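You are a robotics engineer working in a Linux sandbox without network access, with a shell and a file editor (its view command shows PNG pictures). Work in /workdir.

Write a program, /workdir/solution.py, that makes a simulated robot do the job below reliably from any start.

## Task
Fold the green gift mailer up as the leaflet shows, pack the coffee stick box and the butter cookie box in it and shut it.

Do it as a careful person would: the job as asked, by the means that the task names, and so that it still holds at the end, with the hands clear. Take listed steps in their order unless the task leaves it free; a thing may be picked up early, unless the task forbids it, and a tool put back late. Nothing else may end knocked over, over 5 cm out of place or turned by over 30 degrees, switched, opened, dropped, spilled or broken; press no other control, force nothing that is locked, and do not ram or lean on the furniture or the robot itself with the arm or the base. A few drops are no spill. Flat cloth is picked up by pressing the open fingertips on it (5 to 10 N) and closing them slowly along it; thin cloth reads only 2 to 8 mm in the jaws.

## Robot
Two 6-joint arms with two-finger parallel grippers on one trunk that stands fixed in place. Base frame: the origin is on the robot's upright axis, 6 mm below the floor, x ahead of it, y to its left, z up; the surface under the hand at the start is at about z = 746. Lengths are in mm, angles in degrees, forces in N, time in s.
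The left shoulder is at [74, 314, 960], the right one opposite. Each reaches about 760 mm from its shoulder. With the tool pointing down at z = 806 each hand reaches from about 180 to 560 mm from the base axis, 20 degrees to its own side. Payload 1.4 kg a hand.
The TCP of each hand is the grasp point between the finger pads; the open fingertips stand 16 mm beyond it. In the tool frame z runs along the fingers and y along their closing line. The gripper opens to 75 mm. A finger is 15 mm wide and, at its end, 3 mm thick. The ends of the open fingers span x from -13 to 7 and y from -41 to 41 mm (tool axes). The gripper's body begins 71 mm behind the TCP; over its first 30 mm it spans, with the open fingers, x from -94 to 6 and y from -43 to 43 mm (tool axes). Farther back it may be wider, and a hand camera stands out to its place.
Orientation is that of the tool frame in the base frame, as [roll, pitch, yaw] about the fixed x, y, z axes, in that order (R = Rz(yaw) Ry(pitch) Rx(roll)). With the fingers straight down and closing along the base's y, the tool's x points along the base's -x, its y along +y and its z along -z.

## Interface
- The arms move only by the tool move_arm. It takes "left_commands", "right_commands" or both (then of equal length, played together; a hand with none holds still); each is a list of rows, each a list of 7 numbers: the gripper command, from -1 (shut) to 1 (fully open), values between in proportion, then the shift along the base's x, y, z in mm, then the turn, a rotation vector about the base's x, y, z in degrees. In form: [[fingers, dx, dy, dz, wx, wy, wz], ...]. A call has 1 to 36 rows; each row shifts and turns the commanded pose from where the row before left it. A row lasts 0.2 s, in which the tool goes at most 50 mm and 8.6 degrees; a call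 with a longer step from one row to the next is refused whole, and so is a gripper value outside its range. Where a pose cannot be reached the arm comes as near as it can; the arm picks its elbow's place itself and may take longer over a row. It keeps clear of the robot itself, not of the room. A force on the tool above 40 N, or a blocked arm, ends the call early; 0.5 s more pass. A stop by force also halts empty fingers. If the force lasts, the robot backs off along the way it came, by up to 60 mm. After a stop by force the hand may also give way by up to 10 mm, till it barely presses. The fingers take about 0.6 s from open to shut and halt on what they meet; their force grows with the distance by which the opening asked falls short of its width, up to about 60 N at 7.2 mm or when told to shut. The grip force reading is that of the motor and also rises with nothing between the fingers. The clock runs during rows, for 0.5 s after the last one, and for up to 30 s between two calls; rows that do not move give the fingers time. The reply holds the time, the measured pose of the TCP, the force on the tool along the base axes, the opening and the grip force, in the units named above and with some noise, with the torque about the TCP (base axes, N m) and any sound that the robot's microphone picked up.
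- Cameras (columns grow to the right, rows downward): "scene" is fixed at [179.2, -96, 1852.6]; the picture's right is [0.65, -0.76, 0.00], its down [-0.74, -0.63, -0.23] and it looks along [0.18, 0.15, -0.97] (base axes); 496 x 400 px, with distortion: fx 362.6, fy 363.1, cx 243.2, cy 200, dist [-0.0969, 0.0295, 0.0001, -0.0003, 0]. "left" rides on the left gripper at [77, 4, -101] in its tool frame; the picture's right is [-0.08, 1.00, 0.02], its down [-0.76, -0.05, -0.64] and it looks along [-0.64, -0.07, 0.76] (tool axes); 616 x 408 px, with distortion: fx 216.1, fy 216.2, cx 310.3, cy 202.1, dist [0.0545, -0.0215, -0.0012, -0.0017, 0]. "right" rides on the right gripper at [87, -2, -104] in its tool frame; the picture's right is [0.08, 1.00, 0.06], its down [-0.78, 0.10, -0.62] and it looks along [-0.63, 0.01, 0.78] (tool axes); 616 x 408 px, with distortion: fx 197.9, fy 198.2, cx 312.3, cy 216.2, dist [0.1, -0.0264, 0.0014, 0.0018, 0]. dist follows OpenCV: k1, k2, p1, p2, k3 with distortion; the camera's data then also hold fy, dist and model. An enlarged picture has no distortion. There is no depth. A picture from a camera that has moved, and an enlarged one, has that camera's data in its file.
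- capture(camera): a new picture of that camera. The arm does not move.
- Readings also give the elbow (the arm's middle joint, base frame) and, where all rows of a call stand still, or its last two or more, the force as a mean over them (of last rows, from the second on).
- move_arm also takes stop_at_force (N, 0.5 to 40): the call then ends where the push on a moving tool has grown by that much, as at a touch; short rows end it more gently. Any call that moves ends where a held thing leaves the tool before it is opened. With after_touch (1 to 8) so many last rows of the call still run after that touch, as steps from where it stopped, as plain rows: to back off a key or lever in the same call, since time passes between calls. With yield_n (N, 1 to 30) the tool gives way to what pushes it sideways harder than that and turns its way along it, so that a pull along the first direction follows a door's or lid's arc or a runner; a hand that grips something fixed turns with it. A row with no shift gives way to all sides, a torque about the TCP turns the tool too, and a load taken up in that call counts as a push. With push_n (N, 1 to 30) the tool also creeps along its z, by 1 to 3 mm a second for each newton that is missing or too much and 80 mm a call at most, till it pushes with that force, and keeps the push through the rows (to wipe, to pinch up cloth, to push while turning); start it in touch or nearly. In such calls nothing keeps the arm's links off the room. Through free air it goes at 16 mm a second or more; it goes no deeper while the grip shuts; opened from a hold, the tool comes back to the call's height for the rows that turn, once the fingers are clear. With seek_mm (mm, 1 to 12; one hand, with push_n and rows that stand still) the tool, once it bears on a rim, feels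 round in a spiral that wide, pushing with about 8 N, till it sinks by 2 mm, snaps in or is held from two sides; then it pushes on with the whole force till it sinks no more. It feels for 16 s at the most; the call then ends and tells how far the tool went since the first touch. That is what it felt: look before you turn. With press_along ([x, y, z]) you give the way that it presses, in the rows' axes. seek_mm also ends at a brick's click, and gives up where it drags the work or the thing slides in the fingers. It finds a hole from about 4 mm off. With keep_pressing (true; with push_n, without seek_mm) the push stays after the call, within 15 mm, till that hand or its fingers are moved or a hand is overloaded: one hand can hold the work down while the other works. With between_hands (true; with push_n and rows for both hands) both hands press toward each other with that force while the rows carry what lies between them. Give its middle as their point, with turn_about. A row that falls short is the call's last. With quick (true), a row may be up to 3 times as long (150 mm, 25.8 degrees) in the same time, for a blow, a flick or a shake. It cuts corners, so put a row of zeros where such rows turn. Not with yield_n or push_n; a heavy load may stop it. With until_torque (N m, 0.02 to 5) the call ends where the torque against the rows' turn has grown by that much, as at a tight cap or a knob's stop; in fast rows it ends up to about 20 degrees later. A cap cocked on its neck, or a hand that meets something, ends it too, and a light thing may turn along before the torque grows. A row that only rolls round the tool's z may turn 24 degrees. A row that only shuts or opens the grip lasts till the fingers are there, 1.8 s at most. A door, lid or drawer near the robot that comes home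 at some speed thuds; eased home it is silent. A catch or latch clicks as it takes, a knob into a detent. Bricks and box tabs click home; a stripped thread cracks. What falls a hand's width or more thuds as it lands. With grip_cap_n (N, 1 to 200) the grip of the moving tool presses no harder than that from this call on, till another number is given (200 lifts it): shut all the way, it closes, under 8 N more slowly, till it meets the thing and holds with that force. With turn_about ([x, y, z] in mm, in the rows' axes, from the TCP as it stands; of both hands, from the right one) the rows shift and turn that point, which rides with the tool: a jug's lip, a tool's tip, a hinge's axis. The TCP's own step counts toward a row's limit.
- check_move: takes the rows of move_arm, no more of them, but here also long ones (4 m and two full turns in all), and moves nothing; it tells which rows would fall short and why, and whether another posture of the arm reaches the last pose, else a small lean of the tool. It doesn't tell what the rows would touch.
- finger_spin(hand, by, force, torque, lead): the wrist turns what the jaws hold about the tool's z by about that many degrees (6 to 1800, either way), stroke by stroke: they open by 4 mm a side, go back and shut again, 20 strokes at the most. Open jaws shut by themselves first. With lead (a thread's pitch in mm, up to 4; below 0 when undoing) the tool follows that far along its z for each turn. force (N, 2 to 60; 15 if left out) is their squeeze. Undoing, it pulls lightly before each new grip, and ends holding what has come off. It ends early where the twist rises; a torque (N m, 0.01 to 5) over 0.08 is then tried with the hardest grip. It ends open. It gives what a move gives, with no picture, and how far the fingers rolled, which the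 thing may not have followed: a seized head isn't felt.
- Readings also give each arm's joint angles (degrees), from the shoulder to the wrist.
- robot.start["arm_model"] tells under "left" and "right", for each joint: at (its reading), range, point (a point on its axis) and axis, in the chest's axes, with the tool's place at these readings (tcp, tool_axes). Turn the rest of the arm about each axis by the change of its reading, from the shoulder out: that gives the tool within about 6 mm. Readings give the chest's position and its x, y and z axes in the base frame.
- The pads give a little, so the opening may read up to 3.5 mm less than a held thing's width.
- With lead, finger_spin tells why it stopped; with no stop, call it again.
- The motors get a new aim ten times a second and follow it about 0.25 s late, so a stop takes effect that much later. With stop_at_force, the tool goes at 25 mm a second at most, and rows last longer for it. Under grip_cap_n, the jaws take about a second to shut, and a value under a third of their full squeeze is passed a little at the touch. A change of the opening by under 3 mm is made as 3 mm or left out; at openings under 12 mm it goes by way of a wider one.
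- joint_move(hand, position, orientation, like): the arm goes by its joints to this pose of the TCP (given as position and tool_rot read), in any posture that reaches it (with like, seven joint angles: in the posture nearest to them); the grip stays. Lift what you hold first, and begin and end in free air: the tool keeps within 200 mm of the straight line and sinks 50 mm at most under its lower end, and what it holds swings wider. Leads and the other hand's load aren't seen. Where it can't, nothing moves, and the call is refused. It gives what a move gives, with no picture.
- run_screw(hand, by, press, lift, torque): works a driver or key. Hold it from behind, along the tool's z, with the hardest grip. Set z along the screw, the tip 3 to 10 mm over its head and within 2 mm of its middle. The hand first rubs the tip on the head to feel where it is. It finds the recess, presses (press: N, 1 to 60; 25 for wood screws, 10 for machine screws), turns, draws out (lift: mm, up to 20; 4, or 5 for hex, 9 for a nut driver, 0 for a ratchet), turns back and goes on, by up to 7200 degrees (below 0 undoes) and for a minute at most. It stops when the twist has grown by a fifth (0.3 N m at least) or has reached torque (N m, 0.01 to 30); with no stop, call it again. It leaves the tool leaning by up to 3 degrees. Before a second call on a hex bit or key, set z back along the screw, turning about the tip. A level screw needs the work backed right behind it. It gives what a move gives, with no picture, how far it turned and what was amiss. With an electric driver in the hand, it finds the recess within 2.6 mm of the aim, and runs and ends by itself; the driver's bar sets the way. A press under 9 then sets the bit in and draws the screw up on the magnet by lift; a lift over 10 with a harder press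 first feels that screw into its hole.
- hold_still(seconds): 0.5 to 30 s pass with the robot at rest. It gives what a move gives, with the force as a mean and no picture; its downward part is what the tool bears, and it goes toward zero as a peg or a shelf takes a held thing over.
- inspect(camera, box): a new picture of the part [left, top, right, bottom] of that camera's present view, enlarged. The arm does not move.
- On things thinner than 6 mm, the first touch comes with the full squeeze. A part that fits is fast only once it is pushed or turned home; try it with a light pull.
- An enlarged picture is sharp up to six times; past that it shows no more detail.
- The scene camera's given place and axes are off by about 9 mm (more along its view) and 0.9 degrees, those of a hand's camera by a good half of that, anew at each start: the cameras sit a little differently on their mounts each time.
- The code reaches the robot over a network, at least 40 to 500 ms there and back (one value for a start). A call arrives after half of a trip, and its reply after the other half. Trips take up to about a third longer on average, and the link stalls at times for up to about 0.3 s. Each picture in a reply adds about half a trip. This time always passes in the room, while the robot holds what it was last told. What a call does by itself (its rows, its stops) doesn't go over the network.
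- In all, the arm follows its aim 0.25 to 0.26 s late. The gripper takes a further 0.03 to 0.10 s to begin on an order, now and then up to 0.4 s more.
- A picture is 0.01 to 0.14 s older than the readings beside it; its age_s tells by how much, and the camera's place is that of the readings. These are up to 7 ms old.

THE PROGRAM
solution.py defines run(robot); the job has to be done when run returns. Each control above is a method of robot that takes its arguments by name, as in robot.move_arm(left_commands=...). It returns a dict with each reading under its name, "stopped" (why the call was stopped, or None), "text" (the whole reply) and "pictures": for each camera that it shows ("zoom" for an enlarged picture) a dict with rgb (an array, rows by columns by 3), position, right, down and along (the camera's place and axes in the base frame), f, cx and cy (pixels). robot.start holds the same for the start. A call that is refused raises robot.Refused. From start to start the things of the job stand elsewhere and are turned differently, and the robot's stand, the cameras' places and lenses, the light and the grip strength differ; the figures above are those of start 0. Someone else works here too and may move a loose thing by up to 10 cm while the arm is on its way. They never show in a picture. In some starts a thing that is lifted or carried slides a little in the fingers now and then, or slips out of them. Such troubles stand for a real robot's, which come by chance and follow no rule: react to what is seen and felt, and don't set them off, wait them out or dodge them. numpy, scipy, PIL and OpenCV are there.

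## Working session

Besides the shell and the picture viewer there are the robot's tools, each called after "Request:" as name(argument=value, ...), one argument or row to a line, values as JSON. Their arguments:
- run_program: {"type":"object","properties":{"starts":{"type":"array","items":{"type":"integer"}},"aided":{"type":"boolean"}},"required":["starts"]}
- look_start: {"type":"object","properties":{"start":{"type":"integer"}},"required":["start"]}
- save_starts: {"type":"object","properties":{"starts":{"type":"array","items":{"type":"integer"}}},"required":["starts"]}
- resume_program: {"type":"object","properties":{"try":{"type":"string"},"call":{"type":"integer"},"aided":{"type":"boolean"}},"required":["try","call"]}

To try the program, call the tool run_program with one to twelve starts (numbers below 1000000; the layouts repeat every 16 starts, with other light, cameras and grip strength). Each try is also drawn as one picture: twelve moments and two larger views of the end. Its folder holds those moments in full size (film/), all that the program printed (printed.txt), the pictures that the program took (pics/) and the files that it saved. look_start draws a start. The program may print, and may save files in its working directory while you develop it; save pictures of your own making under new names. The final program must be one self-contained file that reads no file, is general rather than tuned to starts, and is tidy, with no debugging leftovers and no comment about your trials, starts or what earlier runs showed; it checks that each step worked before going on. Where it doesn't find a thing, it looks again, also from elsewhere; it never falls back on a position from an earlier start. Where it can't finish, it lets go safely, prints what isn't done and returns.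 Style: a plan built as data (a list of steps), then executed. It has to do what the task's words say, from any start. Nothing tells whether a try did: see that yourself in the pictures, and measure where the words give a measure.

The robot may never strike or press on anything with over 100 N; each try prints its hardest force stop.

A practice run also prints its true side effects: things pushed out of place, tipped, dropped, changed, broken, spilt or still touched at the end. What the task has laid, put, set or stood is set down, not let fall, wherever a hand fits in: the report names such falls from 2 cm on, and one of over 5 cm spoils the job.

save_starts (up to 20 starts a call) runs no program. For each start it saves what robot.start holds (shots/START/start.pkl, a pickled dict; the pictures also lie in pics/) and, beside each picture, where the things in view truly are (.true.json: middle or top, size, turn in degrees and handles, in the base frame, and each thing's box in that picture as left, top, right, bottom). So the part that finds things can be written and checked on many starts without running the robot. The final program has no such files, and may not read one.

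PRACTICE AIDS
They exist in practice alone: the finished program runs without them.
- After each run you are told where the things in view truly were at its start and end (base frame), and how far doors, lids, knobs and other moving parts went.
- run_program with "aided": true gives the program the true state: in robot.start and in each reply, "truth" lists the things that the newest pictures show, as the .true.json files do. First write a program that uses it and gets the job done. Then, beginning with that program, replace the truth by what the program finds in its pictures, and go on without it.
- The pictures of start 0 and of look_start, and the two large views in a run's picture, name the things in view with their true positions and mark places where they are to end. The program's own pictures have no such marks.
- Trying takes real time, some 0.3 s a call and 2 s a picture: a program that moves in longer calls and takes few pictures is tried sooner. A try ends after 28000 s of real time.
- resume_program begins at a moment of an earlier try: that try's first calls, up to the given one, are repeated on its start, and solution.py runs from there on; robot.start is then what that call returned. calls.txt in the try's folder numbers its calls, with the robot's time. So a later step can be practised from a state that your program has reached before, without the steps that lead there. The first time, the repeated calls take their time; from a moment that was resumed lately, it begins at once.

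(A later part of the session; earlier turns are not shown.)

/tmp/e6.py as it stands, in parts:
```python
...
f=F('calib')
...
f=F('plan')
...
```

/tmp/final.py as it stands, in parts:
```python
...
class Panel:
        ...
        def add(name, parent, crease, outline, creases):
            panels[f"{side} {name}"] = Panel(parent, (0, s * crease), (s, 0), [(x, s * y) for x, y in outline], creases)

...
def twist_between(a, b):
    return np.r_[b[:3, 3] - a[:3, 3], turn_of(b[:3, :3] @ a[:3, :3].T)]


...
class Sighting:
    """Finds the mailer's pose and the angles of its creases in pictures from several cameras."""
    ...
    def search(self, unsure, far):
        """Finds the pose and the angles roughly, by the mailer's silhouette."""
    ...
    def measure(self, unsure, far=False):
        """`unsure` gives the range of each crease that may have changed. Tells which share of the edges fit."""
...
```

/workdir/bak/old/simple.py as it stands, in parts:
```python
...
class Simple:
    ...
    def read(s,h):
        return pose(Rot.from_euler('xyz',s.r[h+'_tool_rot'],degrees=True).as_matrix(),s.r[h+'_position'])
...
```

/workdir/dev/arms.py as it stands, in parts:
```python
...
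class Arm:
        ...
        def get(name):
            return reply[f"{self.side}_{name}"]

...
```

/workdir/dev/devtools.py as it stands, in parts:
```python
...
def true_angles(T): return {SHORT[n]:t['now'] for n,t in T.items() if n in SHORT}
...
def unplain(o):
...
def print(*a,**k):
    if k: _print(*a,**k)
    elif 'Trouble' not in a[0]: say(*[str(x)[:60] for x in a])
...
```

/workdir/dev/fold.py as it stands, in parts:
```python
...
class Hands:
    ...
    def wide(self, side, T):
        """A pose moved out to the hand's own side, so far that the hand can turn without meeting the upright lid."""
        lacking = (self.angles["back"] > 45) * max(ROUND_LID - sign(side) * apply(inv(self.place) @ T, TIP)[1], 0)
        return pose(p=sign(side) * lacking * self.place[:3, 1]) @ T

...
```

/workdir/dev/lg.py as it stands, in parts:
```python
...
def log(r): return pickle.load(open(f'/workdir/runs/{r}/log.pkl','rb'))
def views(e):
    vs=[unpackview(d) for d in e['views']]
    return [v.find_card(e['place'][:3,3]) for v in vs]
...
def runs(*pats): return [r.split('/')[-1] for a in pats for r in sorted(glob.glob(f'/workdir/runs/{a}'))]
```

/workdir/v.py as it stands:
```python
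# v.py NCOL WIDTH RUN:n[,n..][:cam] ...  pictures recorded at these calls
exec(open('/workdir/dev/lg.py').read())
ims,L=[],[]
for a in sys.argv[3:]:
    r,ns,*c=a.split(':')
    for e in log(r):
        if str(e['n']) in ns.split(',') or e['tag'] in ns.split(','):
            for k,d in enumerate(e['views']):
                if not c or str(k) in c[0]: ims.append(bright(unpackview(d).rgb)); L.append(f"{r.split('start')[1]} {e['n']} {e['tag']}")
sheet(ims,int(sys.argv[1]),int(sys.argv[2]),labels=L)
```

Request:
resume_program(
  try="073_start235",
  call=705,
  aided=true,
)

```text
start 235: the program ran to its end; ended at 1073 s after 20 calls; force stops 0; side effects: none; picture: runs/074_start235/film.png
truly, at the start (base frame, mm): green gift mailer middle [467.0, 121.0, 732.0], turned -53.0 degrees; coffee stick box middle [461.0, 444.0, 740.0], turned 5.0 degrees; green gift mailer inside top [470.0, 123.0, 734.0], turned -53.0 degrees; butter cookie box middle [624.0, -179.0, 740.0], turned 99.0 degrees; green gift mailer left wall top middle [374.0, 245.0, 732.0], turned to 0.0 degrees (shut 90.0, open 0.0); green gift mailer left inner wall middle [354.0, 272.0, 732.0], turned to 0.0 degrees (shut 90.0, open 0.0); green gift mailer left front ear middle [335.0, 157.0, 732.0], turned to -0.0 degrees (shut 90.0, open 0.0); green gift mailer left outer wall middle [395.0, 217.0, 732.0], turned to -0.0 degrees (shut 90.0, open 0.0); green gift mailer left back ear middle [469.0, 258.0, 732.0], turned to 0.0 degrees (shut 90.0, open 0.0); green gift mailer front wall middle [399.0, 70.0, 732.0], turned to 0.0 degrees (shut 90.0, open 0.0); green gift mailer back wall middle [536.0, 172.0, 732.0], turned to -0.0 degrees (shut 90.0, open 0.0);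 green gift mailer left lid wing middle [543.0, 302.0, 732.0], turned to 0.0 degrees (shut 90.0, open 0.0); green gift mailer lid middle [603.0, 222.0, 732.0], turned to -0.0 degrees (shut 90.0, open 0.0); green gift mailer right front ear middle [465.0, -17.0, 732.0], turned to -0.0 degrees (shut 90.0, open 0.0); green gift mailer right outer wall middle [539.0, 24.0, 732.0], turned to -0.0 degrees (shut 90.0, open 0.0); green gift mailer right back ear middle [600.0, 84.0, 732.0], turned to 0.0 degrees (shut 90.0, open 0.0)
truly, at the end (base frame, mm): green gift mailer middle [425.0, 16.0, 732.0], turned -81.0 degrees; coffee stick box middle [434.0, 18.0, 743.0], turned -82.0 degrees; green gift mailer inside top [429.0, 16.0, 734.0], turned -81.0 degrees; butter cookie box middle [624.0, -179.0, 740.0], turned 99.0 degrees; green gift mailer left lid wing middle [464.0, 123.0, 848.0], turned to 0.2 degrees (shut 90.0, open 0.0); green gift mailer left wall top middle [411.0, 100.0, 796.0], turned to 81.6 degrees (shut 90.0, open 0.0); red station plug middle [706.0, -342.0, 736.0], turned 100.0 degrees; green gift mailer left outer wall middle [411.0, 103.0, 764.0], turned to 89.6 degrees (shut 90.0, open 0.0); green gift mailer left inner wall middle [412.0, 96.0, 765.0], turned to 97.6 degrees (shut 90.0, open 0.0); yellow station plug middle [712.0, -377.0, 736.0], turned 100.0 degrees; purple station plug middle [718.0, -411.0, 736.0], turned 100.0 degrees; green gift mailer lid middle [480.0, 25.0, 848.0], turned to -0.3 degrees (shut 90.0, open 0.0); green gift mailer tuck flap middle [481.0, 25.0, 928.0], turned to -0.0 degrees (shut 90.0, open 0.0); green gift mailer front wall middle [371.0, 7.0, 763.0], turned to 89.0 degrees (shut 90.0, open 0.0);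 green gift mailer back wall middle [479.0, 24.0, 764.0], turned to 89.3 degrees (shut 90.0, open 0.0); green gift mailer right lid wing middle [495.0, -74.0, 848.0], turned to 0.3 degrees (shut 90.0, open 0.0)
truly, parts that move: green gift mailer left wall top turns from 90 (shut) to 0 (open) degrees: 0 at the start, -0.1 to 99.2 on the way, 81.6 at the end; green gift mailer left inner wall turns from 90 (shut) to 0 (open) degrees: 0 at the start, 0 to 104.4 on the way, 97.6 at the end; green gift mailer left front ear turns from 90 (shut) to 0 (open) degrees: -0 at the start, -71.6 to 157.6 on the way, 89.5 at the end; green gift mailer left outer wall turns from 90 (shut) to 0 (open) degrees: -0 at the start, -0.2 to 90.4 on the way, 89.6 at the end; green gift mailer left back ear turns from 90 (shut) to 0 (open) degrees: 0 at the start, 0 to 151.5 on the way, 89.5 at the end; green gift mailer front wall turns from 90 (shut) to 0 (open) degrees: 0 at the start, 0 to 159.1 on the way, 89 at the end; green gift mailer back wall turns from 90 (shut) to 0 (open) degrees: -0 at the start, -0 to 89.3 on the way, 89.3 at the end; green gift mailer left lid wing turns from 90 (shut) to 0 (open) degrees: 0 at the start, 0 to 0.2 on the way, 0.2 at the end
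```

Request:
resume_program(
  try="073_start223",
  call=484,
  aided=true,
)

```text
start 223: the program ran to its end; ended at 827 s after 92 calls; force stops 0; side effects: gift mailer right back ear is still touched; gift mailer left inner is still touched; gift mailer right front ear is still touched; picture: runs/075_start223/film.png
truly, at the start (base frame, mm): green gift mailer middle [372.0, 36.0, 750.0], turned -97.0 degrees; coffee stick box middle [484.0, 309.0, 758.0], turned -63.0 degrees; green gift mailer inside top [376.0, 35.0, 752.0], turned -97.0 degrees; butter cookie box middle [377.0, -385.0, 758.0], turned -45.0 degrees; green gift mailer right inner wall middle [349.0, -152.0, 750.0], turned to 0.0 degrees (shut 90.0, open 0.0); green gift mailer left front ear middle [302.0, 154.0, 750.0], turned to -0.0 degrees (shut 90.0, open 0.0); green gift mailer right wall top middle [353.0, -118.0, 750.0], turned to 0.0 degrees (shut 90.0, open 0.0); green gift mailer left outer wall middle [386.0, 155.0, 750.0], turned to -0.0 degrees (shut 90.0, open 0.0); green gift mailer front wall middle [287.0, 46.0, 750.0], turned to 0.0 degrees (shut 90.0, open 0.0); green gift mailer right outer wall middle [357.0, -83.0, 750.0], turned to -0.0 degrees (shut 90.0, open 0.0); green gift mailer left wall top middle [391.0, 189.0, 750.0], turned to 0.0 degrees (shut 90.0, open 0.0); green gift mailer left inner wall middle [395.0, 223.0, 750.0], turned to 0.0 degrees (shut 90.0, open 0.0); green gift mailer right back ear middle [442.0, -83.0, 750.0], turned to 0.0 degrees (shut 90.0, open 0.0); green gift mailer right front ear middle [275.0, -62.0, 750.0], turned to -0.0 degrees (shut 90.0, open 0.0); green gift mailer left back ear middle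 [469.0, 133.0, 750.0], turned to 0.0 degrees (shut 90.0, open 0.0); green gift mailer back wall middle [457.0, 25.0, 750.0], turned to -0.0 degrees (shut 90.0, open 0.0)
truly, at the end (base frame, mm): green gift mailer middle [345.0, -8.0, 750.0], turned -80.0 degrees; coffee stick box middle [484.0, 309.0, 758.0], turned -63.0 degrees; green gift mailer inside top [349.0, -8.0, 752.0], turned -80.0 degrees; butter cookie box middle [377.0, -385.0, 758.0], turned -45.0 degrees; green gift mailer right back ear middle [392.0, -90.0, 781.0], turned to 81.2 degrees (shut 90.0, open 0.0); green gift mailer left wall top middle [330.0, 75.0, 813.0], turned to 99.1 degrees (shut 90.0, open 0.0); green gift mailer left inner wall middle [334.0, 52.0, 788.0], turned to 40.7 degrees (shut 90.0, open 0.0); green gift mailer left outer wall middle [329.0, 78.0, 782.0], turned to 90.4 degrees (shut 90.0, open 0.0); green gift mailer left front ear middle [300.0, 70.0, 780.0], turned to 89.9 degrees (shut 90.0, open 0.0); green gift mailer right outer wall middle [367.0, -126.0, 751.0], turned to 0.7 degrees (shut 90.0, open 0.0); green gift mailer right front ear middle [330.0, -94.0, 780.0], turned to 96.9 degrees (shut 90.0, open 0.0); green gift mailer right wall top middle [373.0, -161.0, 751.0], turned to -0.1 degrees (shut 90.0, open 0.0); green gift mailer left lid wing middle [387.0, 101.0, 866.0], turned to -1.4 degrees (shut 90.0, open 0.0); green gift mailer right lid wing middle [422.0, -96.0, 866.0], turned to 0.3 degrees (shut 90.0, open 0.0); green gift mailer back wall middle [399.0, 2.0, 782.0], turned to 87.5 degrees (shut 90.0, open 0.0); green gift mailer front wall middle [292.0, -18.0, 781.0], turned to 90.8 degrees (shut 90.0, open 0.0)
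truly, parts that move: green gift mailer right inner wall turns from 90 (shut) to 0 (open) degrees: 0 at the start, 0 to 0.1 on the way, 0.1 at the end; green gift mailer left front ear turns from 90 (shut) to 0 (open) degrees: -0 at the start, -73 to 155.6 on the way, 89.9 at the end; green gift mailer right wall top turns from 90 (shut) to 0 (open) degrees: 0 at the start, -0.1 to 0 on the way, -0.1 at the end; green gift mailer left outer wall turns from 90 (shut) to 0 (open) degrees: -0 at the start, -0 to 90.4 on the way, 90.4 at the end; green gift mailer front wall turns from 90 (shut) to 0 (open) degrees: 0 at the start, 0 to 159.5 on the way, 90.8 at the end; green gift mailer right outer wall turns from 90 (shut) to 0 (open) degrees: -0 at the start, -0.2 to 5.7 on the way, 0.7 at the end; green gift mailer left wall top turns from 90 (shut) to 0 (open) degrees: 0 at the start, -0.1 to 99.5 on the way, 99.1 at the end; green gift mailer left inner wall turns from 90 (shut) to 0 (open) degrees: 0 at the start, 0 to 42 on the way, 40.7 at the end
```

```bash
cd /workdir; sed -E 's/  +/ /g; s/\[ /[/g' runs/074_start235/out.txt | sed -E 's/sent-read.*F/F/' | cut -c1-200 | tail -26; sed -E 's/  +/ /g; s/\[ /[/g' runs/075_start223/out.txt | sed -n '/rocked/,$p' | grep -v 'call r' | cut -c1-230 | sed -E 's/tip \[[^]]*\] //' | tail -62 | grep -v -E '^(right|chest)'; python3 v.py 3 616 074_start235:dragged
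```

```text
[705] RESUMED [0. 0. 0.1 0. 0. 0. 0.1]
[706] STEP 25 pack the cookie box try 1 time 1047.8 real 1027
[706] off [6.7 -7.2 -3. ]
[706] off [6.7 -7.2 -3. ]
[706] draw near [621. -171. 761.5] [-55.9 -117.4 0. ]
[707] call r 4 tip [452.9 -295.9 864.6] aim-tool [0.5 1.7 -0.6 -0.1 0.3 0.4] F [-3.8 2.6 -0.7]
[708] call r 19 tip [622.6 -172.8 774.5] aim-tool [-1.6 1.8 -2.9 -0.2 -0. 0.2] F [-0.2 -0.9 0.6]
[709] call r 1 tip [622.8 -171.6 774. ] aim-tool [-1.7 0.6 -2.5 -0.1 0.3 -0.1] F [-1.1 0.1 -1.2]
[710] call r 1 tip [620.8 -170.7 771. ] aim-tool [0.1 -0.3 0.5 -0.1 0. -0.3] F [0.9 -0.5 -0.2]
[711] call r 2 tip [620.2 -171. 763.1] aim-tool [0.8 0. 0.4 -0. -0. -0.2] F [-0.2 -0.2 0.1]
[712] call r 2 tip [620.1 -173.4 760.4] aim-tool [0.9 2.4 -0.9 0.2 -0. -0.1] F [-3.8 -0.4 7.3]
[713] call r 2 tip [616.7 -191.3 760.3] aim-tool [-3.4 3.3 -0.7 0.6 0.9 0.5] F [-0.1 1.5 5.3]
[714] call r 2 tip [587.4 -208.4 745. ] aim-tool [16.7 3.6 13.9 0.6 -3.6 0.4] F [-0.7 -0.3 2.3]
[715] call r 2 tip [587.5 -220.9 744.2] aim-tool [9.2 -0.6 15. 0.8 -1.5 0.1] F [4.2 -0.1 0. ]
[716] call r 2 tip [582.7 -240.7 743.5] aim-tool [6.1 2.4 15.8 0.9 -1. 0. ] F [-2.1 2.1 0.9]
[717] call r 2 tip [576.6 -258.1 743.7] aim-tool [4.3 3. 15.7 0.9 -0.7 -0.1] F [1.6 1.5 0.3]
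[718] call r 2 tip [569.4 -274.5 743.7] aim-tool [3.5 2.6 15.6 1. -0.8 -0.1] F [0.8 1.6 0. ]
[719] call r 2 tip [562.1 -289.6 744. ] aim-tool [2.9 1.1 15.4 0.5 -0.6 -0.1] F [3. 0.7 -0.2]
[722] PEEK dragged moved [-0.7 0.3 0. -0.1] tilt 0 
[723] call r 1 tip [562. -287.3 743.2] aim-tool [0.1 -2.3 0.8 -0.1 -0. -0.3] F [-1.3 -0.4 3.7]
[724] call r 4 tip [550.3 -305.5 760.8] aim-tool [2.6 -0.5 6.6 0.3 -0.6 -0.3] F [2.9 -0.1 -1.8]
[725] STEP 25 pack the cookie box try 2 time 1073.1 real 1049
[725] STOPPED
[725] END real 1049
[556] call l 1 aim-tool [-0.2 -0.9 -0.3 0.4 -0.2 0.1] sent-read [0.9 -5.1 3.1 -1.2 -0.9 -0.8] qs [-2.8 8.3 151.2 -11.1 51.2 19.1] F [2.9 4. -2.3]
[556] fol [-18. 183.4 54.9] [0.1 0.8 0.4] 1.7 0.0
[557] call l 2 aim-tool [-0.7 1.7 -2.1 0.8 0.1 0.5] sent-read [0. -3.3 1.7 -0.9 -0.4 -0.5] qs [0.9 3.8 150.5 -8.3 52.8 23. ] F [0.4 3.2 -0.6]
[557] fol [-18. 169. 71.9] [0.6 -1.9 2.2] 1.9 0.0
[558] call l 2 aim-tool [-0.8 0.9 -1.4 0.7 -0.1 0.3] sent-read [-0.9 -3.3 0.8 -0.6 -0.4 -0.6] qs [3.3 1.5 151.1 -8.7 54.8 26. ] F [-0.1 2. -0.1]
[558] fol [-18. 152. 85.8] [0.7 -1. 1.7] 1.63 18.9
[559] call l 1 aim-tool [-0.6 0.8 -1.8 0.7 -0.4 0.5] sent-read [-1.4 -2.6 -0.8 -0.3 -0.5 -0.4] qs [6. 0. 152.6 -11.6 57.2 29.3] F [0.3 2.1 -0.1]
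[559] fol [-18. 132.9 96.6] [0.4 -0.8 2.1] 1.54 43.9
[560] call l 1 aim-tool [-1. -0.1 -0.7 0.5 -0.1 0.7] sent-read [-2.4 -2.6 -1.3 -0.1 0.1 -0.2] qs [9.2 -0. 154.4 -15.9 60.2 32.9] F [-0.2 1.8 1.5]
[560] fol [-18. 112.1 103.1] [0.5 0.2 1. ] 1.48 68.8
[561] call l 2 aim-tool [-1.1 -0.6 -0.6 0.3 0.1 0.4] sent-read [-3.8 -2.5 -3. 0.1 0.5 -0.4] qs [14.5 0.2 155.4 -20.3 64.6 37.9] F [0.1 1. 1. ]
[561] fol [-18. 90.5 105.2] [0.8 0.6 0.8] 1.76 71.8
[562] call l 2 aim-tool [1.2 -2.3 2.3 -0.7 -0.7 0.3] sent-read [-3.8 -2.9 -3. -0.3 0.4 -0.6] qs [20.3 2. 156.1 -24.9 69.6 42.7] F [-1.1 2.4 1.7]
[562] fol [-18. 69.1 102.7] [-1.3 2.2 -2.9] 2.32 71.8
[563] call l 2 aim-tool [5.7 -2.2 4.6 -0.8 -1.8 1. ] sent-read [-3.1 -4.6 -2. -0.6 -0.1 -0.8] qs [24.7 3.4 156.4 -28.2 72.8 46. ] F [-1.4 3. 2.1]
[563] fol [-18. 59. 97.5] [-6.1 2.1 -5.2] 3.02 61.5
[564] call l 2 aim-tool [4.7 -5.1 6.2 -1.3 -1.4 0.4] sent-read [-1.8 -5.9 -0. -0.8 -0.1 -0.8] qs [28. 5.3 156.3 -31.7 76.5 48.6] F [-1.4 3.3 2. ]
[564] fol [-18. 51.2 89.6] [-4.8 5. -7. ] 1.95 48.3
[565] call l 1 aim-tool [3.8 -5.1 3.7 -0.6 -1. 0.3] sent-read [1.8 -5.9 0.8 -0.5 -0.7 -0.4] qs [29.6 6.1 155. -31.2 79.4 48.6] F [-1.5 4. 2.3]
[565] fol [-18. 47.6 83.2] [-3.9 5.1 -4.1] 0.9 45.1
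[566] call l 1 aim-tool [1.9 -2.2 2.2 -0.2 -0.4 0.3] sent-read [1.2 -5.3 1.6 -0.6 -0.4 -0.7] qs [33.1 5.7 151.4 -24.6 85. 47.5] F [1.5 3.9 1.4]
[566] fol [-18. 44.2 76.5] [-2.1 2.3 -2.4] 0.41 45.1
[567] call l 1 aim-tool [-1.6 2.9 -3.9 1. 0.5 0.5] sent-read [-0.3 -2.2 -2.9 0.1 0.1 -0.4] qs [36.8 6.5 147.1 -17.6 91.5 46.4] F [-3.1 2.4 1.5]
[567] fol [-18. 41.9 68.3] [1.4 -3.1 4.5] 0.04 45.1
[568] call l 2 aim-tool [-1.9 3. -3.1 1. 0.2 0.4] sent-read [-2.9 1.9 -6.4 1.1 0.6 -0.4] qs [41.1 9. 141.3 -7.6 99.9 45.4] F [-1.5 3.3 2.7]
[568] fol [-18. 41.3 58.9] [1.7 -3.2 3.6] 0.98 45.3
[569] call l 1 aim-tool [-2.9 6.5 -4.9 1.6 0.4 0.6] sent-read [-6.2 7.4 -11. 2.1 1.5 -0.2] qs [44. 12.8 137. -1.5 105.7 45. ] F [1.3 0.7 2.3]
[569] fol [-18. 43.5 47.3] [2.7 -6.9 5.6] 2.07 42.3
[570] call l 1 aim-tool [-5. 9.5 -6.9 2.5 0.8 0.6] sent-read [-11.7 13.4 -16.5 3.7 2.7 -0.3] qs [44.9 15.5 136.2 -0.3 107.8 44.6] F [-0.8 -0.5 4. ]
[570] fol [-18. 48.7 36.5] [4.9 -10.2 7.9] 3.56 38.4
[571] call l 1 aim-tool [-4.6 8.8 -6.2 2.2 0.7 0.7] sent-read [-14.8 16. -19. 4.3 3.3 -0.3] qs [44.9 15.7 136.4 0.4 107.8 44.5] F [0.2 0. 4.1]
[571] fol [-18. 48.7 36.5] [4.4 -9.5 7.1] 4.97 38.4
[572] call l 1 aim-tool [-4.3 7. -3.4 1.5 0.5 0.6] sent-read [-17.6 17.2 -18.9 4.3 3.9 -0.5] qs [44.9 15.9 136.6 0.9 107.7 44.4] F [0.9 0.1 3.7]
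[572] fol [-18. 48.7 36.5] [4.1 -7.4 4. ] 6.23 38.4
[573] NOTE None {'left hand out of reach, approached as far as the arm can': "row 1 (row 1: the arm would meet the robot's body; short by 11.0 mm and 1.0 degrees)"}
[573] call l 1 aim-tool [-3.5 10.6 -9.8 2.1 0.3 0.8] sent-read [-17.2 17.3 -18.5 4.1 3.8 -0.4] qs [44.9 16.2 136.7 0.7 107.8 44.3] F [1.6 -0.6 3.6]
[573] time: 825.4
left_position: [331.6, 59.7, 810.5]
left_tool_rot: [-167.0, 33.8, -171.0]
left_contact_force: [1.6, -0.6, 3.6]
left_ft_torque: [-0.09, -0.05, -0.01]
left_opening: 30.0
left_gripper_force: 0.6
left_joint angles: [44.9, 14.8, 0.0, 135.3, -1.9, 107.8, 44.8]
left_elbow: [122.0, 238.2, 1215.1]
left hand out of reach, approached as far as the arm can: row 1 (row 1: the arm would meet the robot's body; short by 11.0 mm and 1.0 degrees)
left joints allow a turn about the tool's z of: [170.0, -70.0]
[573] TROUBLE a move ended early: left hand out of reach, approached as far as the arm can: row 1 (row 1: the arm would meet the robot's body; short by 11.0 mm and 1.0 degrees)
[576] PEEK trouble moved [-8.7 -13.6 0. 9.6] tilt 0 Lbe=90 Louter=90 Ltop=99 Linner=41 Rfe=97 Rbe=81
[576] STOPPED
[576] END real 791
```

View /workdir/pics/m.png

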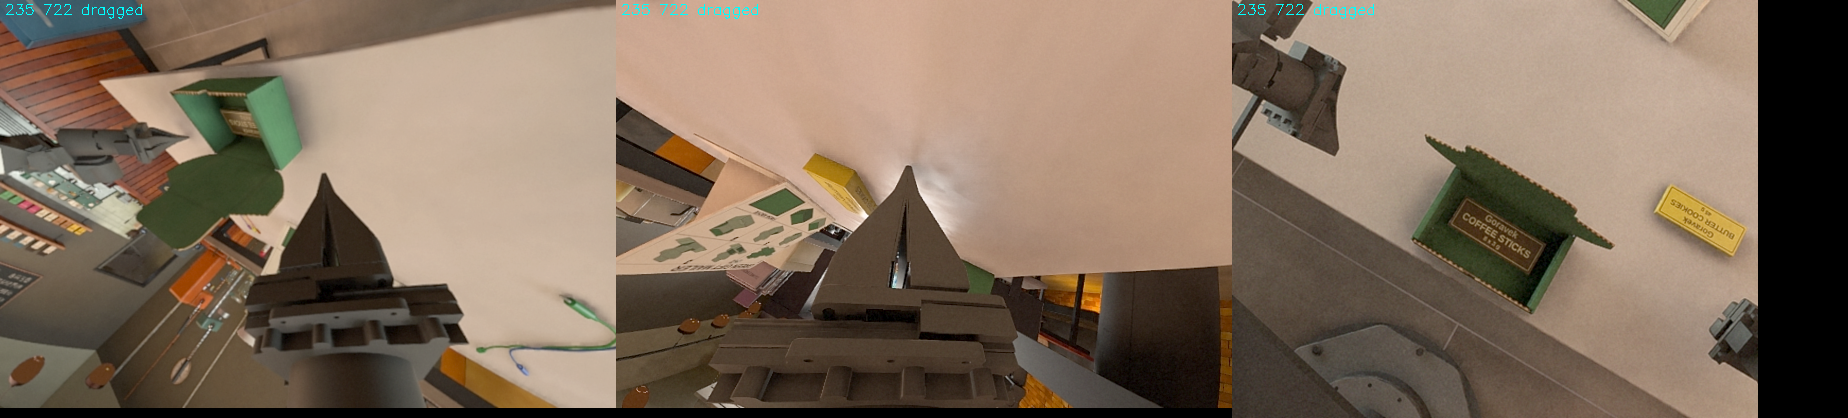

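```bash
cd /workdir
for r in runs/06[0-5]_start* runs/058_start* runs/073_start2[23][35]; do [ -f $r/out.txt ] || continue; g=$(grep -m1 ' goal ' $r/out.txt | sed -E 's/.*goal //; s/drift.*crowding/c/'); [ -n "$g" ] || continue; n=${r##*start}; echo "L$((n%16)) ${r#runs/} $g | $(grep 'PEEK curled' $r/out.txt | sed -E 's/.*moved (\[[^]]*\]).*/\1/' | tr '\n' ' ')"; done | sed -E 's/  +/ /g; s/\[ /[/g' | sort -V
```

```text
L0 065_start112 [412. -10.] 1.6 c 2.34 | [-3.4 -8.1 0. 3.8] [2.6 1.7 0. 0.1] 
L1 058_start97 [392. 0.] 0.0 c 0.0 | [-7.7 -7.6 0. 6.4] [-2.1 1.1 0. -0.5] 
L2 058_start82 [368. -2.] 0.0 c 0.0 | [-6.5 -7. 0. 5.7] [1.3 2.6 0. -0.8] 
L2 065_start98 [376. 0.] 0.0 c 0.0 | [-9.9 -13.5 0. 9. ] [4. 2. 0. 0.1] 
L3 058_start99 [412. 8.] 0.8 c 1.09 | [-6.8 -7.7 0. 4. ] [0.3 2.5 0. 0.5] 
L4 065_start100 [382. 75.] 9.0 c 0.0 | [-3. -6.2 0. 2.2] [-1.3 3. 0. 0.3] 
L5 058_start85 [376. -15.] 3.0 c 2.08 | [-1.9 -5.7 0. 3. ] [-2.2 3. 0. 0.3] 
L5 065_start101 [376. 30.] 0.0 c 1.46 | [-1. -5.8 0. 2.7] [-2.8 7.3 0. 0.9] 
L6 065_start102 [380. 15.] 0.0 c 0.0 | [-6.8 -8.3 0. 4.6] [5. 1.4 0. 0.3] 
L7 058_start103 [438. 5.] 0.8 c 5.96 | [-3.3 -9.6 0. 5.2] [2.5 3.2 0. 0.6] [0.4 -0.4 0. 0.7] 
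L8 065_start104 [398. 0.] 0.0 c 0.0 | [-6.7 -6.8 0. 5. ] [1.5 2.6 0. 0.7] 
L9 058_start89 [392. 0.] 0.0 c 0.0 | [-8.1 -6.6 0. 4.1] [-0.9 4.4 0. -0.2] [-0.5 2.4 0. 0.3] 
L9 065_start105 [392. 0.] 0.0 c 0.0 | [-8. -6.6 0. 5.4] [1.3 3.1 0. -0.2] 
L10 058_start90 [386. 11.] 0.0 c 0.0 | [-4.7 -6.6 0. 3.7] [-1.4 4.8 0. 0.5] 
L10 065_start106 [384. 0.] 0.0 c 0.0 | [-9.7 -12.6 0. 8.7] [2.7 1.7 0. -0.5] 
L11 058_start91 [440. 13.] 0.0 c 5.62 | [-3.2 -4.3 0. 3.1] [-0.1 3.1 0. 0.4] 
L11 065_start107 [432. 9.] 5.2 c 6.36 | [-1.7 -6.6 0. 2.4] [-1.6 2.1 0. 0.2] 
L11 073_start235 [432. 9.] 6.0 c 6.32 | [-2.9 -5. 0. 3.3] [-3.9 5.5 0. 0.1] 
L12 058_start92 [392. 0.] 0.0 c 0.0 | [-4.3 -6.9 0. 3.8] [1. 2. 0. 0.1] 
L12 065_start108 [392. 0.] 0.0 c 0.0 | [-4.6 -10.4 0. 5.8] [2.7 3.6 0. 0.5] 
L13 058_start93 [412. 0.] 0.8 c 2.02 | [0.3 -3.6 0. 4.1] [0.5 3.8 0. 0.1] 
L13 065_start109 [412. 0.] 0.8 c 1.91 | [-3.6 -4.7 0. 5.7] [-0.1 2.3 0. 0.1] 
L14 058_start94 [400. 0.] 0.0 c 0.0 | [-4.6 -7.7 0. 4.4] [-0.5 4.1 0. 0.6] 
L14 065_start110 [402. 0.] 0.0 c 0.0 | [-4.8 -5.9 0. 3.6] [0.1 2.2 0. 0.8] 
L15 058_start95 [360. 5.] 0.0 c 0.0 | [-6.2 -6.8 0. 4.5] [0.7 3.9 0. 0.9] 
L15 073_start223 [360. 5.] 0.0 c 0.0 | [-5.4 -11.5 0. 7.1] 
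```

```bash
cd /workdir; for r in 065_start98 065_start106 065_start101 058_start95 065_start108; do echo == $r; sed -n '/STEP 21/,/STEP 22/p' runs/$r/out.txt | grep -B1 -A12 'PEEK curled' | grep -E 'fol|curled|seat|click' | sed -E 's/  +/ /g; s/\[ /[/g; s/^\[[0-9]+\] //' | cut -c1-110 | tr '\n' ';'; echo; done; python3 v.py 3 616 075_start223:trouble 073_start223:570
```

```text
== 065_start98
fol [-18. 56.7 27.3] [1.1 -10.3 0.8] 5.26 31.9;PEEK curled moved [-9.9 -13.5 0. 9. ] tilt 0 Lbe=90 Louter=90 Ltop=99 Linner=50 Rbe=80;seat 20 5 60 2 11.6 [-3.6 76.3 26.1] 46.0;seat 10 0 60 2 9.9 [-3.1 77.2 26.2] 36.2;seat 10 0 60 2 9.0 [-2.8 77.9 26.1] 54.7;seat 10 0 15 8 9.0 [-3.7 77.6 26.1] 18.8;seat 10 0 15 16 9.3 [-3.3 79.5 25.3] 19.4;NOTE None {'heard': 'click, click'};seat 10 0 11 18 9.6 [-3.8 79.3 22.6] 13.4;seat 10 0 60 4 9.0 [-2.3 78.7 22.9] 57.2;
== 065_start106
fol [-18. 56.7 27.3] [2.7 -9.6 1.2] 4.59 31.7;PEEK curled moved [-9.7 -12.6 0. 8.7] tilt 0 Lbe=90 Louter=90 Ltop=99 Linner=51 Rbe=79;seat 20 5 60 2 12.3 [-3. 75.9 27.2] 47.7;seat 10 0 60 2 9.5 [-2. 76.7 26.9] 45.5;seat 10 0 60 2 9.1 [-2. 77. 26.9] 44.1;seat 10 0 15 8 9.3 [-2.7 77.4 26.2] 16.8;NOTE None {'heard': 'click, click'};seat 10 0 15 16 9.3 [-4.3 78.1 23.7] 16.9;seat 10 0 60 4 9.1 [-1.9 77.3 25.2] 50.4;
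== 065_start101
fol [-18. 56.7 27.3] [-2.9 -4.3 1.6] 5.51 32.4;PEEK curled moved [-1. -5.8 0. 2.7] tilt 0 Lbe=90 Louter=90 Ltop=99 Linner=48 Rfe=94 Rbe=74;seat 20 5 60 2 17.2 [-16.4 77.7 26.4] 38.5;seat 20 8 60 2 14.8 [-16.5 78.6 26.9] 51.6;seat 20 10 60 2 14.0 [-16.6 78.8 27.1] 51.8;seat 10 0 60 2 12.8 [-17. 78.4 27.5] 51.9;seat 10 0 60 2 12.0 [-16.9 78.6 27.5] 51.9;seat 10 0 15 8 12.0 [-17.2 79.8 27.1] 15.6;seat 10 0 15 16 12.0 [-17.8 80.2 26.4] 14.9;seat 10 0 11 18 12.0 [-17.5 80.6 23.5] 11.3;seat 10 0 11 0 12.0 [-15. 80.5 24.4] 9.4;seat 10 0 12 0 12.8 [-12.5 81.7 24.5] 0.5;seat 10 0 60 2 8.4 [-13. 83.3 24.1] 51.9;seat 10 0 60 2 8.4 [-13. 83.3 24.1] 51.6;
== 058_start95
fol [-18. 56.7 27.3] [1.9 -6.9 4.1] 4.78 31.8;PEEK curled moved [-6.2 -6.8 0. 4.5] tilt 0 Lbe=90 Louter=90 Ltop=99 Linner=45 Rbe=74;seat 20 5 60 2 15.6 [-13.4 76.3 27.3];seat 20 8 60 2 13.6 [-13.4 77. 27.6];seat 20 10 60 2 13.4 [-13.4 77.1 27.6];seat 10 0 60 2 9.2 [-13.8 78.6 26.8];seat 10 0 15 8 9.6 [-14.4 78.9 25.9];seat 10 0 15 16 9.4 [-14.6 79.4 25.1];NOTE None {'heard': 'click, click'};seat 10 0 11 18 9.6 [-14.3 79.8 21.6];seat 10 0 60 4 9.0 [-12.3 79.9 23.1];
== 065_start108
fol [-18. 56.7 27.3] [0.4 -6.6 0.8] 4.13 32.3;PEEK curled moved [-4.6 -10.4 0. 5.8] tilt 0 Lbe=91 Louter=90 Ltop=99 Linner=53 Rbe=77;seat 20 5 60 2 12.9 [-12.3 74.9 25.6] 51.8;seat 10 0 60 2 9.9 [-12.4 75.6 25.6] 50.9;seat 10 0 60 2 9.2 [-11.3 76.5 25.8] 51.0;seat 10 0 15 8 9.2 [-12.1 77. 24.3] 16.7;NOTE None {'heard': 'click, click'};seat 10 0 15 16 9.2 [-13.3 77.6 22. ] 17.1;seat 10 0 60 4 9.2 [-10.9 78. 24.5] 52.1;
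```

View /workdir/pics/m.png

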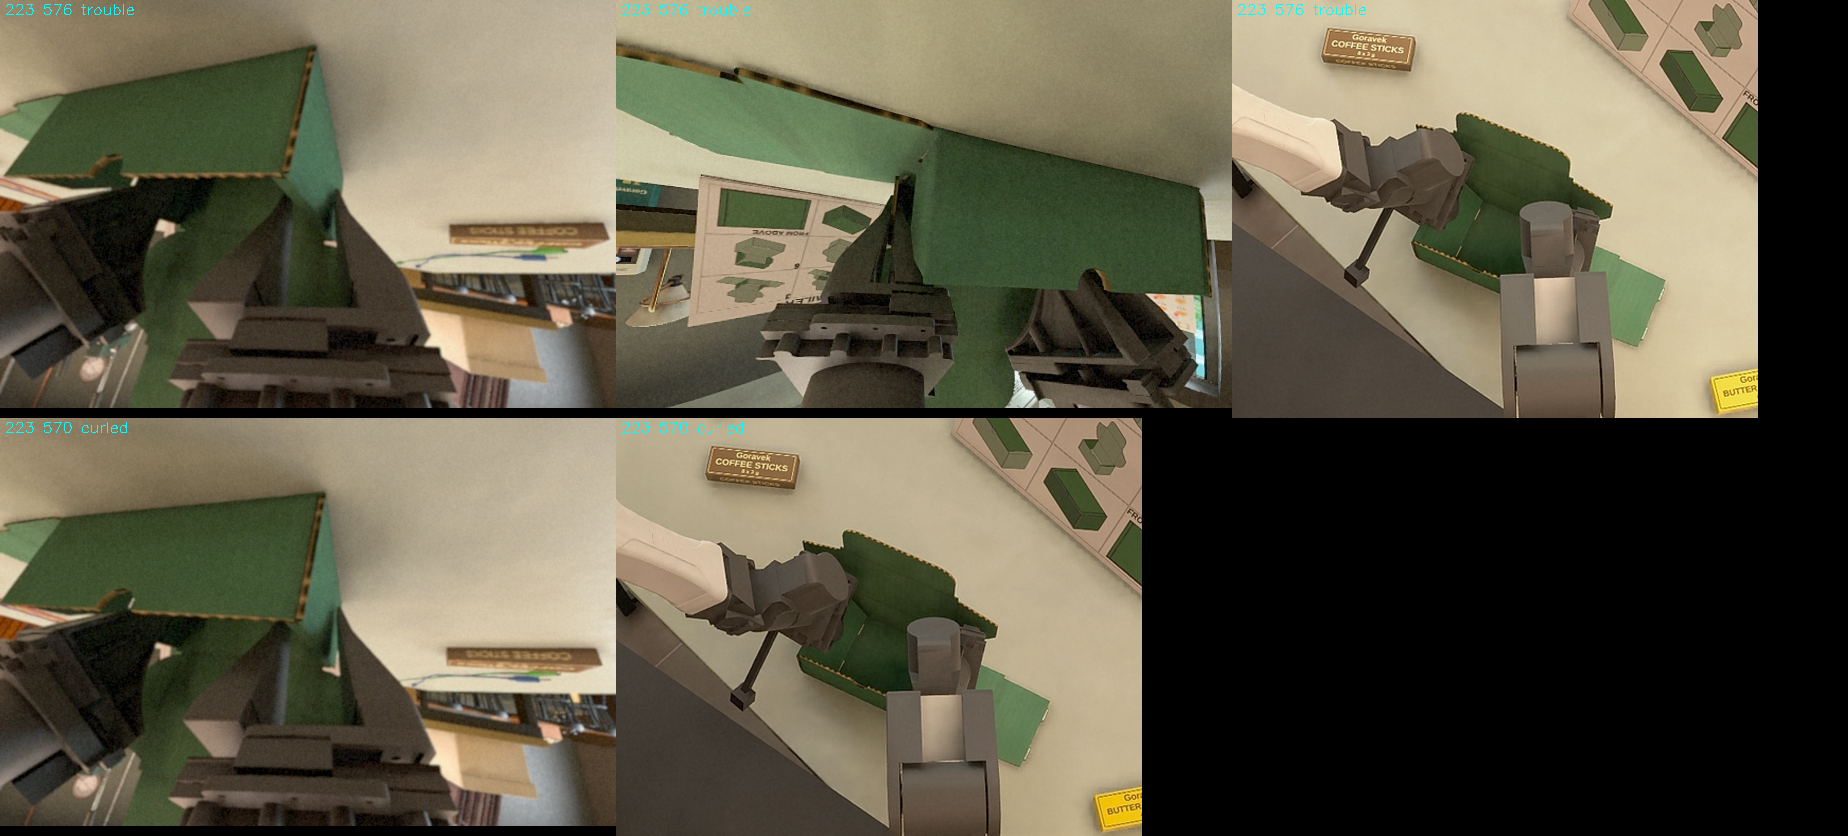

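```bash
cd /workdir; cat > /tmp/a.py <<'E'
exec(open('/workdir/dev/lg.py').read())
for n in (462,484,593,603):
    j=unplain(pickle.loads(zlib.decompress(open(f'/workdir/runs/073_start223/ck_{n}.pkl','rb').read()))['job'])
    for s,a in j.body.arms.items(): print(n,s,twist_between(a.reading,a.sent).round(1),a.trim.round(1), a.q)
print(a.chain.low,a.chain.high)
import subprocess
for l in subprocess.getoutput("grep 'NOTE.*short by' /workdir/runs/0[5-7]*/out.txt").split('\n'):
    r=l.split('/')[3]; n=int(re.search(r'\[(\d+)\]',l)[1]); s=re.search(r'(left|right) hand',l)[1]
    ns=sorted(int(f.split('_')[-1][:-4]) for f in glob.glob(f'/workdir/runs/{r}/ck_*.pkl'))
    m=[k for k in ns if k>n]
    if m:
        j=unplain(pickle.loads(zlib.decompress(open(f'/workdir/runs/{r}/ck_{m[0]}.pkl','rb').read()))['job']); a=j.body.arms[s]
        print(r,n,m[0],l[-60:],twist_between(a.reading,a.sent).round(1))
E
python3 /tmp/a.py; cat runs/072_start223/printed.txt | cut -c1-200
```

```text
462 left [-1.4  0.1 -1.  -0.4 -0.1  0.1] [0. 0. 0. 0. 0. 0.] [ -5.2   8.5 122.9  42.2  56.5  -1.5]
462 right [-0.7  0.5  1.7  0.1  0.1  0.3] [0. 0. 0. 0. 0. 0.] [ -1.3   6.5 126.9  39.9  58.3   5.4]
484 left [ 0.1 -0.6  0.1 -0.5 -0.2  0.2] [0. 0. 0. 0. 0. 0.] [ -4.7   8.7 123.   40.   56.9   1.9]
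484 right [-0.7  0.9  2.6  0.4 -0.1 -0.3] [0. 0. 0. 0. 0. 0.] [ -1.5  13.6 118.3  43.7  58.2   1.5]
593 left [-1.3  0.2 -1.4  2.3  0.3 -2.5] [0. 0. 0. 0. 0. 0.] [ -6.    5.  128.1  36.3  54.5   5.6]
593 right [-54.4 -27.3 -40.8  -6.6  12.6   1.8] [ 0.1  0.  -0.3  0.2  0.3 -0.2] [ 35.7  24.4 140.9 -28.  101.3  11.4]
603 left [ 1.  -1.1 -0.2  2.  -0.  -1.6] [0. 0. 0. 0. 0. 0.] [ -4.1  -0.8 134.4  32.7  55.7  11.8]
603 right [-54.4 -27.4 -40.8  -6.6  12.6   1.8] [ 0.1  0.  -0.3  0.2  0.3 -0.2] [ 35.7  24.4 140.9 -28.  101.3  11.4]
[-147.  -87.   20.  -87.    3. -117.] [172. 117. 174.  87. 177. 117.]
053_start52 251 260 d meet the robot's body; short by 11.0 mm and 2.0 degrees)"} [ 0.  -0.1  0.1 -0.1 -0.   0. ]
053_start52 256 260 ld meet the robot's body; short by 9.0 mm and 0.0 degrees)"} [ 0.  -0.1  0.1 -0.1 -0.   0. ]
053_start52 261 270 d meet the robot's body; short by 16.0 mm and 4.0 degrees)"} [0. 0. 0. 0. 0. 0.]
053_start52 266 270 d meet the robot's body; short by 13.0 mm and 0.0 degrees)"} [0. 0. 0. 0. 0. 0.]
057_start85 755 763 ould meet the other arm; short by 10.0 mm and 1.0 degrees)'} [-10.3  -1.4  -6.7  -0.6   2.2   0.5]
057_start85 759 763 ould meet the other arm; short by 18.0 mm and 3.0 degrees)'} [-22.2   9.  -25.3   1.8   5.3  -0.6]
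073_start223 584 593 t pose from this posture; short by 0.0 mm and 4.0 degrees)"} [-1.3  0.2 -1.4  2.3  0.3 -2.5]
073_start223 594 603 d meet the robot's body; short by 12.0 mm and 0.0 degrees)"} [ 1.  -1.1 -0.2  2.  -0.  -1.6]
Trouble: a move ended early: left hand out of reach, approached as far as the arm can: row 1 (row 1: the arm would meet the robot's body; short by 7.0 mm and 1.0 degrees)
Trouble: a move ended early: left hand out of reach, approached as far as the arm can: row 1 (row 1: the arm would meet the robot's body; short by 7.0 mm and 0.0 degrees)
Trouble: a move ended early: left hand out of reach, approached as far as the arm can: row 1 (row 1: the arm would meet the robot's body; short by 7.0 mm and 0.0 degrees)
Trouble: a move ended early: left hand out of reach, approached as far as the arm can: row 1 (row 1: the arm would meet the robot's body; short by 9.0 mm and 0.0 degrees)
Trouble: a move ended early: left hand out of reach, approached as far as the arm can: row 1 (row 1: the arm would meet the robot's body; short by 7.0 mm and 0.0 degrees)
Trouble: a move ended early: left hand out of reach, approached as far as the arm can: row 1 (row 1: the arm would meet the robot's body; short by 7.0 mm and 0.0 degrees)
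Trouble: a move ended early: right hand out of reach, approached as far as the arm can: row 11 (row 11: the arm would meet the robot's body; short by 11.0 mm and 0.0 degrees)
Not done: raise and lock the left side wall; raise and lock the right side wall; straighten the tray; pack the coffee box; pack the cookie box; straighten the full tray; fold the lid's left wing; fold
```

```bash
cd /workdir; cat > /tmp/wide.py <<'E'
exec(open('/workdir/dev/lg.py').read())
import os,sys
E=[]
for r in runs('05[0-9]_*','06*','07*'):
    if not os.path.exists(f'/workdir/runs/{r}/log.pkl') or not re.search(r'LOOK.*[LR]outer \S+[^!\s]( |$)',open(f'/workdir/runs/{r}/out.txt').read()): continue
    for e in log(r):
        if e['tag']=='look' and any('outer' in k for k in e['unsure']): E.append((r,e))
pickle.dump(E,open('/tmp/wide.pkl','wb')); print(len(E))
E
python3 /tmp/wide.py
cat > /tmp/wide2.py <<'E'
exec(open('/workdir/dev/lg.py').read())
E=pickle.load(open('/tmp/wide.pkl','rb')); seen=set()
for r,e in E:
    if (r,e['n']) in seen: continue
    seen.add((r,e['n']))
    side=[k for k in e['unsure'] if 'outer' in k][0].split()[0]; N=[f'{side} {n}' for n in('outer','top','inner')]
    T=true_angles(e['truth']); vs=views(e)
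    out=[f"{r[:3]}_{r[9:]} {e['n']} {side[0]} true {[round(T.get(n,-1)) for n in N]} was {[round(e['more'][1][n]) for n in N]} {e['more'][2]:.2f}"]
    for init in ((0,0,0),(90,82,98)):
        A={**e['angles'],**dict(zip(N,map(float,init)))}
        s=Sighting(vs,e['place'],A); sh=s.measure({**e['unsure'],**dict(zip(N,((0,96),(0,84),(0,105))))})
        out.append(f"{[round(s.angles[n]) for n in N]} {sh:.2f}")
    print(' | '.join(out))
E
time python3 /tmp/wide2.py
```

```text
52
050_49 768 l true [52, 36, 70] was [52, 80, 26] 0.72 | [52, 80, 26] 0.71 | [52, 62, 44] 0.72
050_52 637 l true [51, 17, 1] was [97, 36, 5] 0.02 | [94, 27, 10] 0.02 | [98, 19, 36] 0.03
050_52 641 l true [51, 17, 1] was [97, 60, 102] 0.08 | [98, 60, 105] 0.08 | [99, 60, 96] 0.05
050_52 645 l true [51, 17, 1] was [99, 24, 0] 0.06 | [99, 24, 0] 0.06 | [97, -1, 23] 0.03
050_62 642 l true [50, 58, 2] was [51, 58, 0] 0.69 | [51, 58, 0] 0.69 | [52, 44, 14] 0.71
051_49 770 l true [-1, 86, 7] was [9, 25, 70] 0.68 | [9, 30, 66] 0.69 | [6, 81, 12] 0.68
051_49 810 l true [-1, 86, 10] was [9, 25, 72] 0.65 | [12, 0, 94] 0.64 | [6, 43, 57] 0.66
051_49 850 l true [-1, 86, 10] was [9, 29, 69] 0.71 | [12, 12, 83] 0.67 | [12, 3, 91] 0.68
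052_52 593 l true [-1, 52, 1] was [50, 53, 0] 0.71 | [50, 53, 0] 0.71 | [53, 5, 50] 0.71
052_52 717 r true [90, 75, 104] was [91, 70, 105] 0.64 | [91, 69, 107] 0.64 | [91, 69, 107] 0.64
052_56 624 l true [34, 14, 0] was [39, -3, -2] 0.23 | [39, -3, -2] 0.23 | [36, 4, 10] 0.24
052_56 627 l true [27, 10, 0] was [50, 6, 3] 0.16 | [50, 6, 3] 0.16 | [57, 0, 0] 0.19
052_56 630 l true [13, 17, 5] was [59, 2, 2] 0.17 | [59, 2, 2] 0.17 | [44, 1, 10] 0.17
052_56 671 l true [-1, 41, 4] was [2, 21, 20] 0.58 | [2, 21, 20] 0.58 | [2, 5, 39] 0.59
052_61 606 l true [-1, 53, 2] was [65, 8, 8] 0.59 | [65, 8, 8] 0.59 | [54, 7, 47] 0.74
053_53 685 l true [-1, 47, 1] was [51, 36, 13] 0.82 | [51, 48, 0] 0.82 | [52, 27, 22] 0.75
053_56 632 l true [-1, 53, 1] was [74, 3, 3] 0.52 | [74, 3, 3] 0.52 | [58, 12, 34] 0.65
053_58 591 l true [-1, 49, 3] was [52, 39, 9] 0.72 | [52, 39, 9] 0.72 | [63, 16, 4] 0.64
053_64 609 l true [-1, 52, 1] was [87, 1, -3] 0.59 | [87, 1, -3] 0.59 | [54, -3, 56] 0.72
053_64 644 l true [-1, 34, 0] was [53, 24, 7] 0.68 | [53, 24, 7] 0.68 | [54, 6, 25] 0.69
053_64 761 r true [90, 76, 103] was [93, 53, 99] 0.63 | [93, 53, 99] 0.63 | [91, 64, 104] 0.64
053_70 614 l true [-1, 53, 1] was [83, -2, -2] 0.58 | [83, -2, -2] 0.58 | [56, 19, 31] 0.67
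053_70 659 l true [-1, 28, 1] was [51, 24, 6] 0.78 | [52, 15, 13] 0.78 | [47, -2, 48] 0.70
053_70 719 l true [90, 78, -1] was [89, 83, 110] 0.75 | [90, 51, 64] 0.72 | [89, 70, 41] 0.68
053_71 645 r true [0, 0, 0] was [-1, 1, 1] 0.70 | [-1, 1, 1] 0.70 | [-2, 74, 104] 0.59
053_71 682 r true [1, 0, 0] was [-1, 1, 1] 0.67 | [-1, 1, 1] 0.67 | [-1, 75, 103] 0.58
053_71 720 r true [0, 0, 0] was [-1, 1, 1] 0.69 | [-1, 1, 1] 0.69 | [-1, 1, 1] 0.69
053_71 760 r true [1, 0, 0] was [-1, 1, 1] 0.68 | [-1, 1, 1] 0.68 | [-1, 1, 1] 0.68
053_75 618 l true [-1, 52, 1] was [59, 20, 20] 0.66 | [59, 20, 20] 0.66 | [58, 10, 27] 0.65
053_81 605 l true [-1, 52, 1] was [85, -3, -3] 0.57 | [85, -3, -3] 0.57 | [54, 11, 41] 0.67
053_81 641 l true [-1, 33, 0] was [54, 14, 17] 0.72 | [53, 16, 15] 0.72 | [54, -1, 32] 0.72
056_75 642 l true [90, 79, -1] was [89, 54, 109] 0.71 | [89, 54, 84] 0.70 | [89, 59, 105] 0.71
057_89 634 l true [-1, 50, 8] was [53, 19, 38] 0.74 | [75, 1, 1] 0.60 | [55, 16, 38] 0.72
057_92 644 l true [-1, 53, 2] was [53, 30, 26] 0.72 | [75, 1, 1] 0.58 | [53, 30, 26] 0.74
057_94 648 l true [-1, 53, 66] was [49, 61, 58] 0.75 | [86, 17, 6] 0.61 | [48, 63, 56] 0.75
057_95 575 l true [-1, 52, 1] was [50, 37, 17] 0.71 | [76, 5, 7] 0.52 | [49, 49, 3] 0.72
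058_103 722 r true [35, 56, 66] was [42, 66, 59] 0.58 | [34, 65, 57] 0.68 | [34, 65, 57] 0.68
058_85 682 r true [90, 70, 109] was [88, 78, 102] 0.66 | [89, 74, 105] 0.69 | [89, 74, 105] 0.69
058_85 721 r true [90, 70, 108] was [89, 75, 103] 0.69 | [90, 74, 52] 0.66 | [90, 74, 52] 0.66
058_85 760 r true [90, 70, 107] was [88, 81, 98] 0.66 | [88, 77, 101] 0.71 | [88, 77, 101] 0.71
058_85 797 r true [90, 70, 107] was [89, 77, 100] 0.71 | [89, 76, 101] 0.70 | [89, 76, 101] 0.70
058_89 751 r true [43, 57, 64] was [43, 50, 71] 0.62 | [42, 78, 43] 0.61 | [42, 74, 48] 0.60
058_99 752 r true [90, 76, 103] was [89, 72, 101] 0.61 | [89, 70, 102] 0.62 | [89, 63, 96] 0.62
064_85 670 r true [52, 52, 64] was [50, 58, 60] 0.67 | [66, 71, 105] 0.52 | [48, 54, 67] 0.66
073_223 592 l true [-1, 71, 104] was [54, 61, 70] 0.60 | [89, 84, 92] 0.73 | [89, 84, 92] 0.73
073_223 602 l true [90, 71, -1] was [54, 60, 72] 0.59 | [90, 47, 93] 0.68 | [89, 83, 92] 0.73
real	1m2.494s
user	1m5.066s
sys	0m0.076s
```

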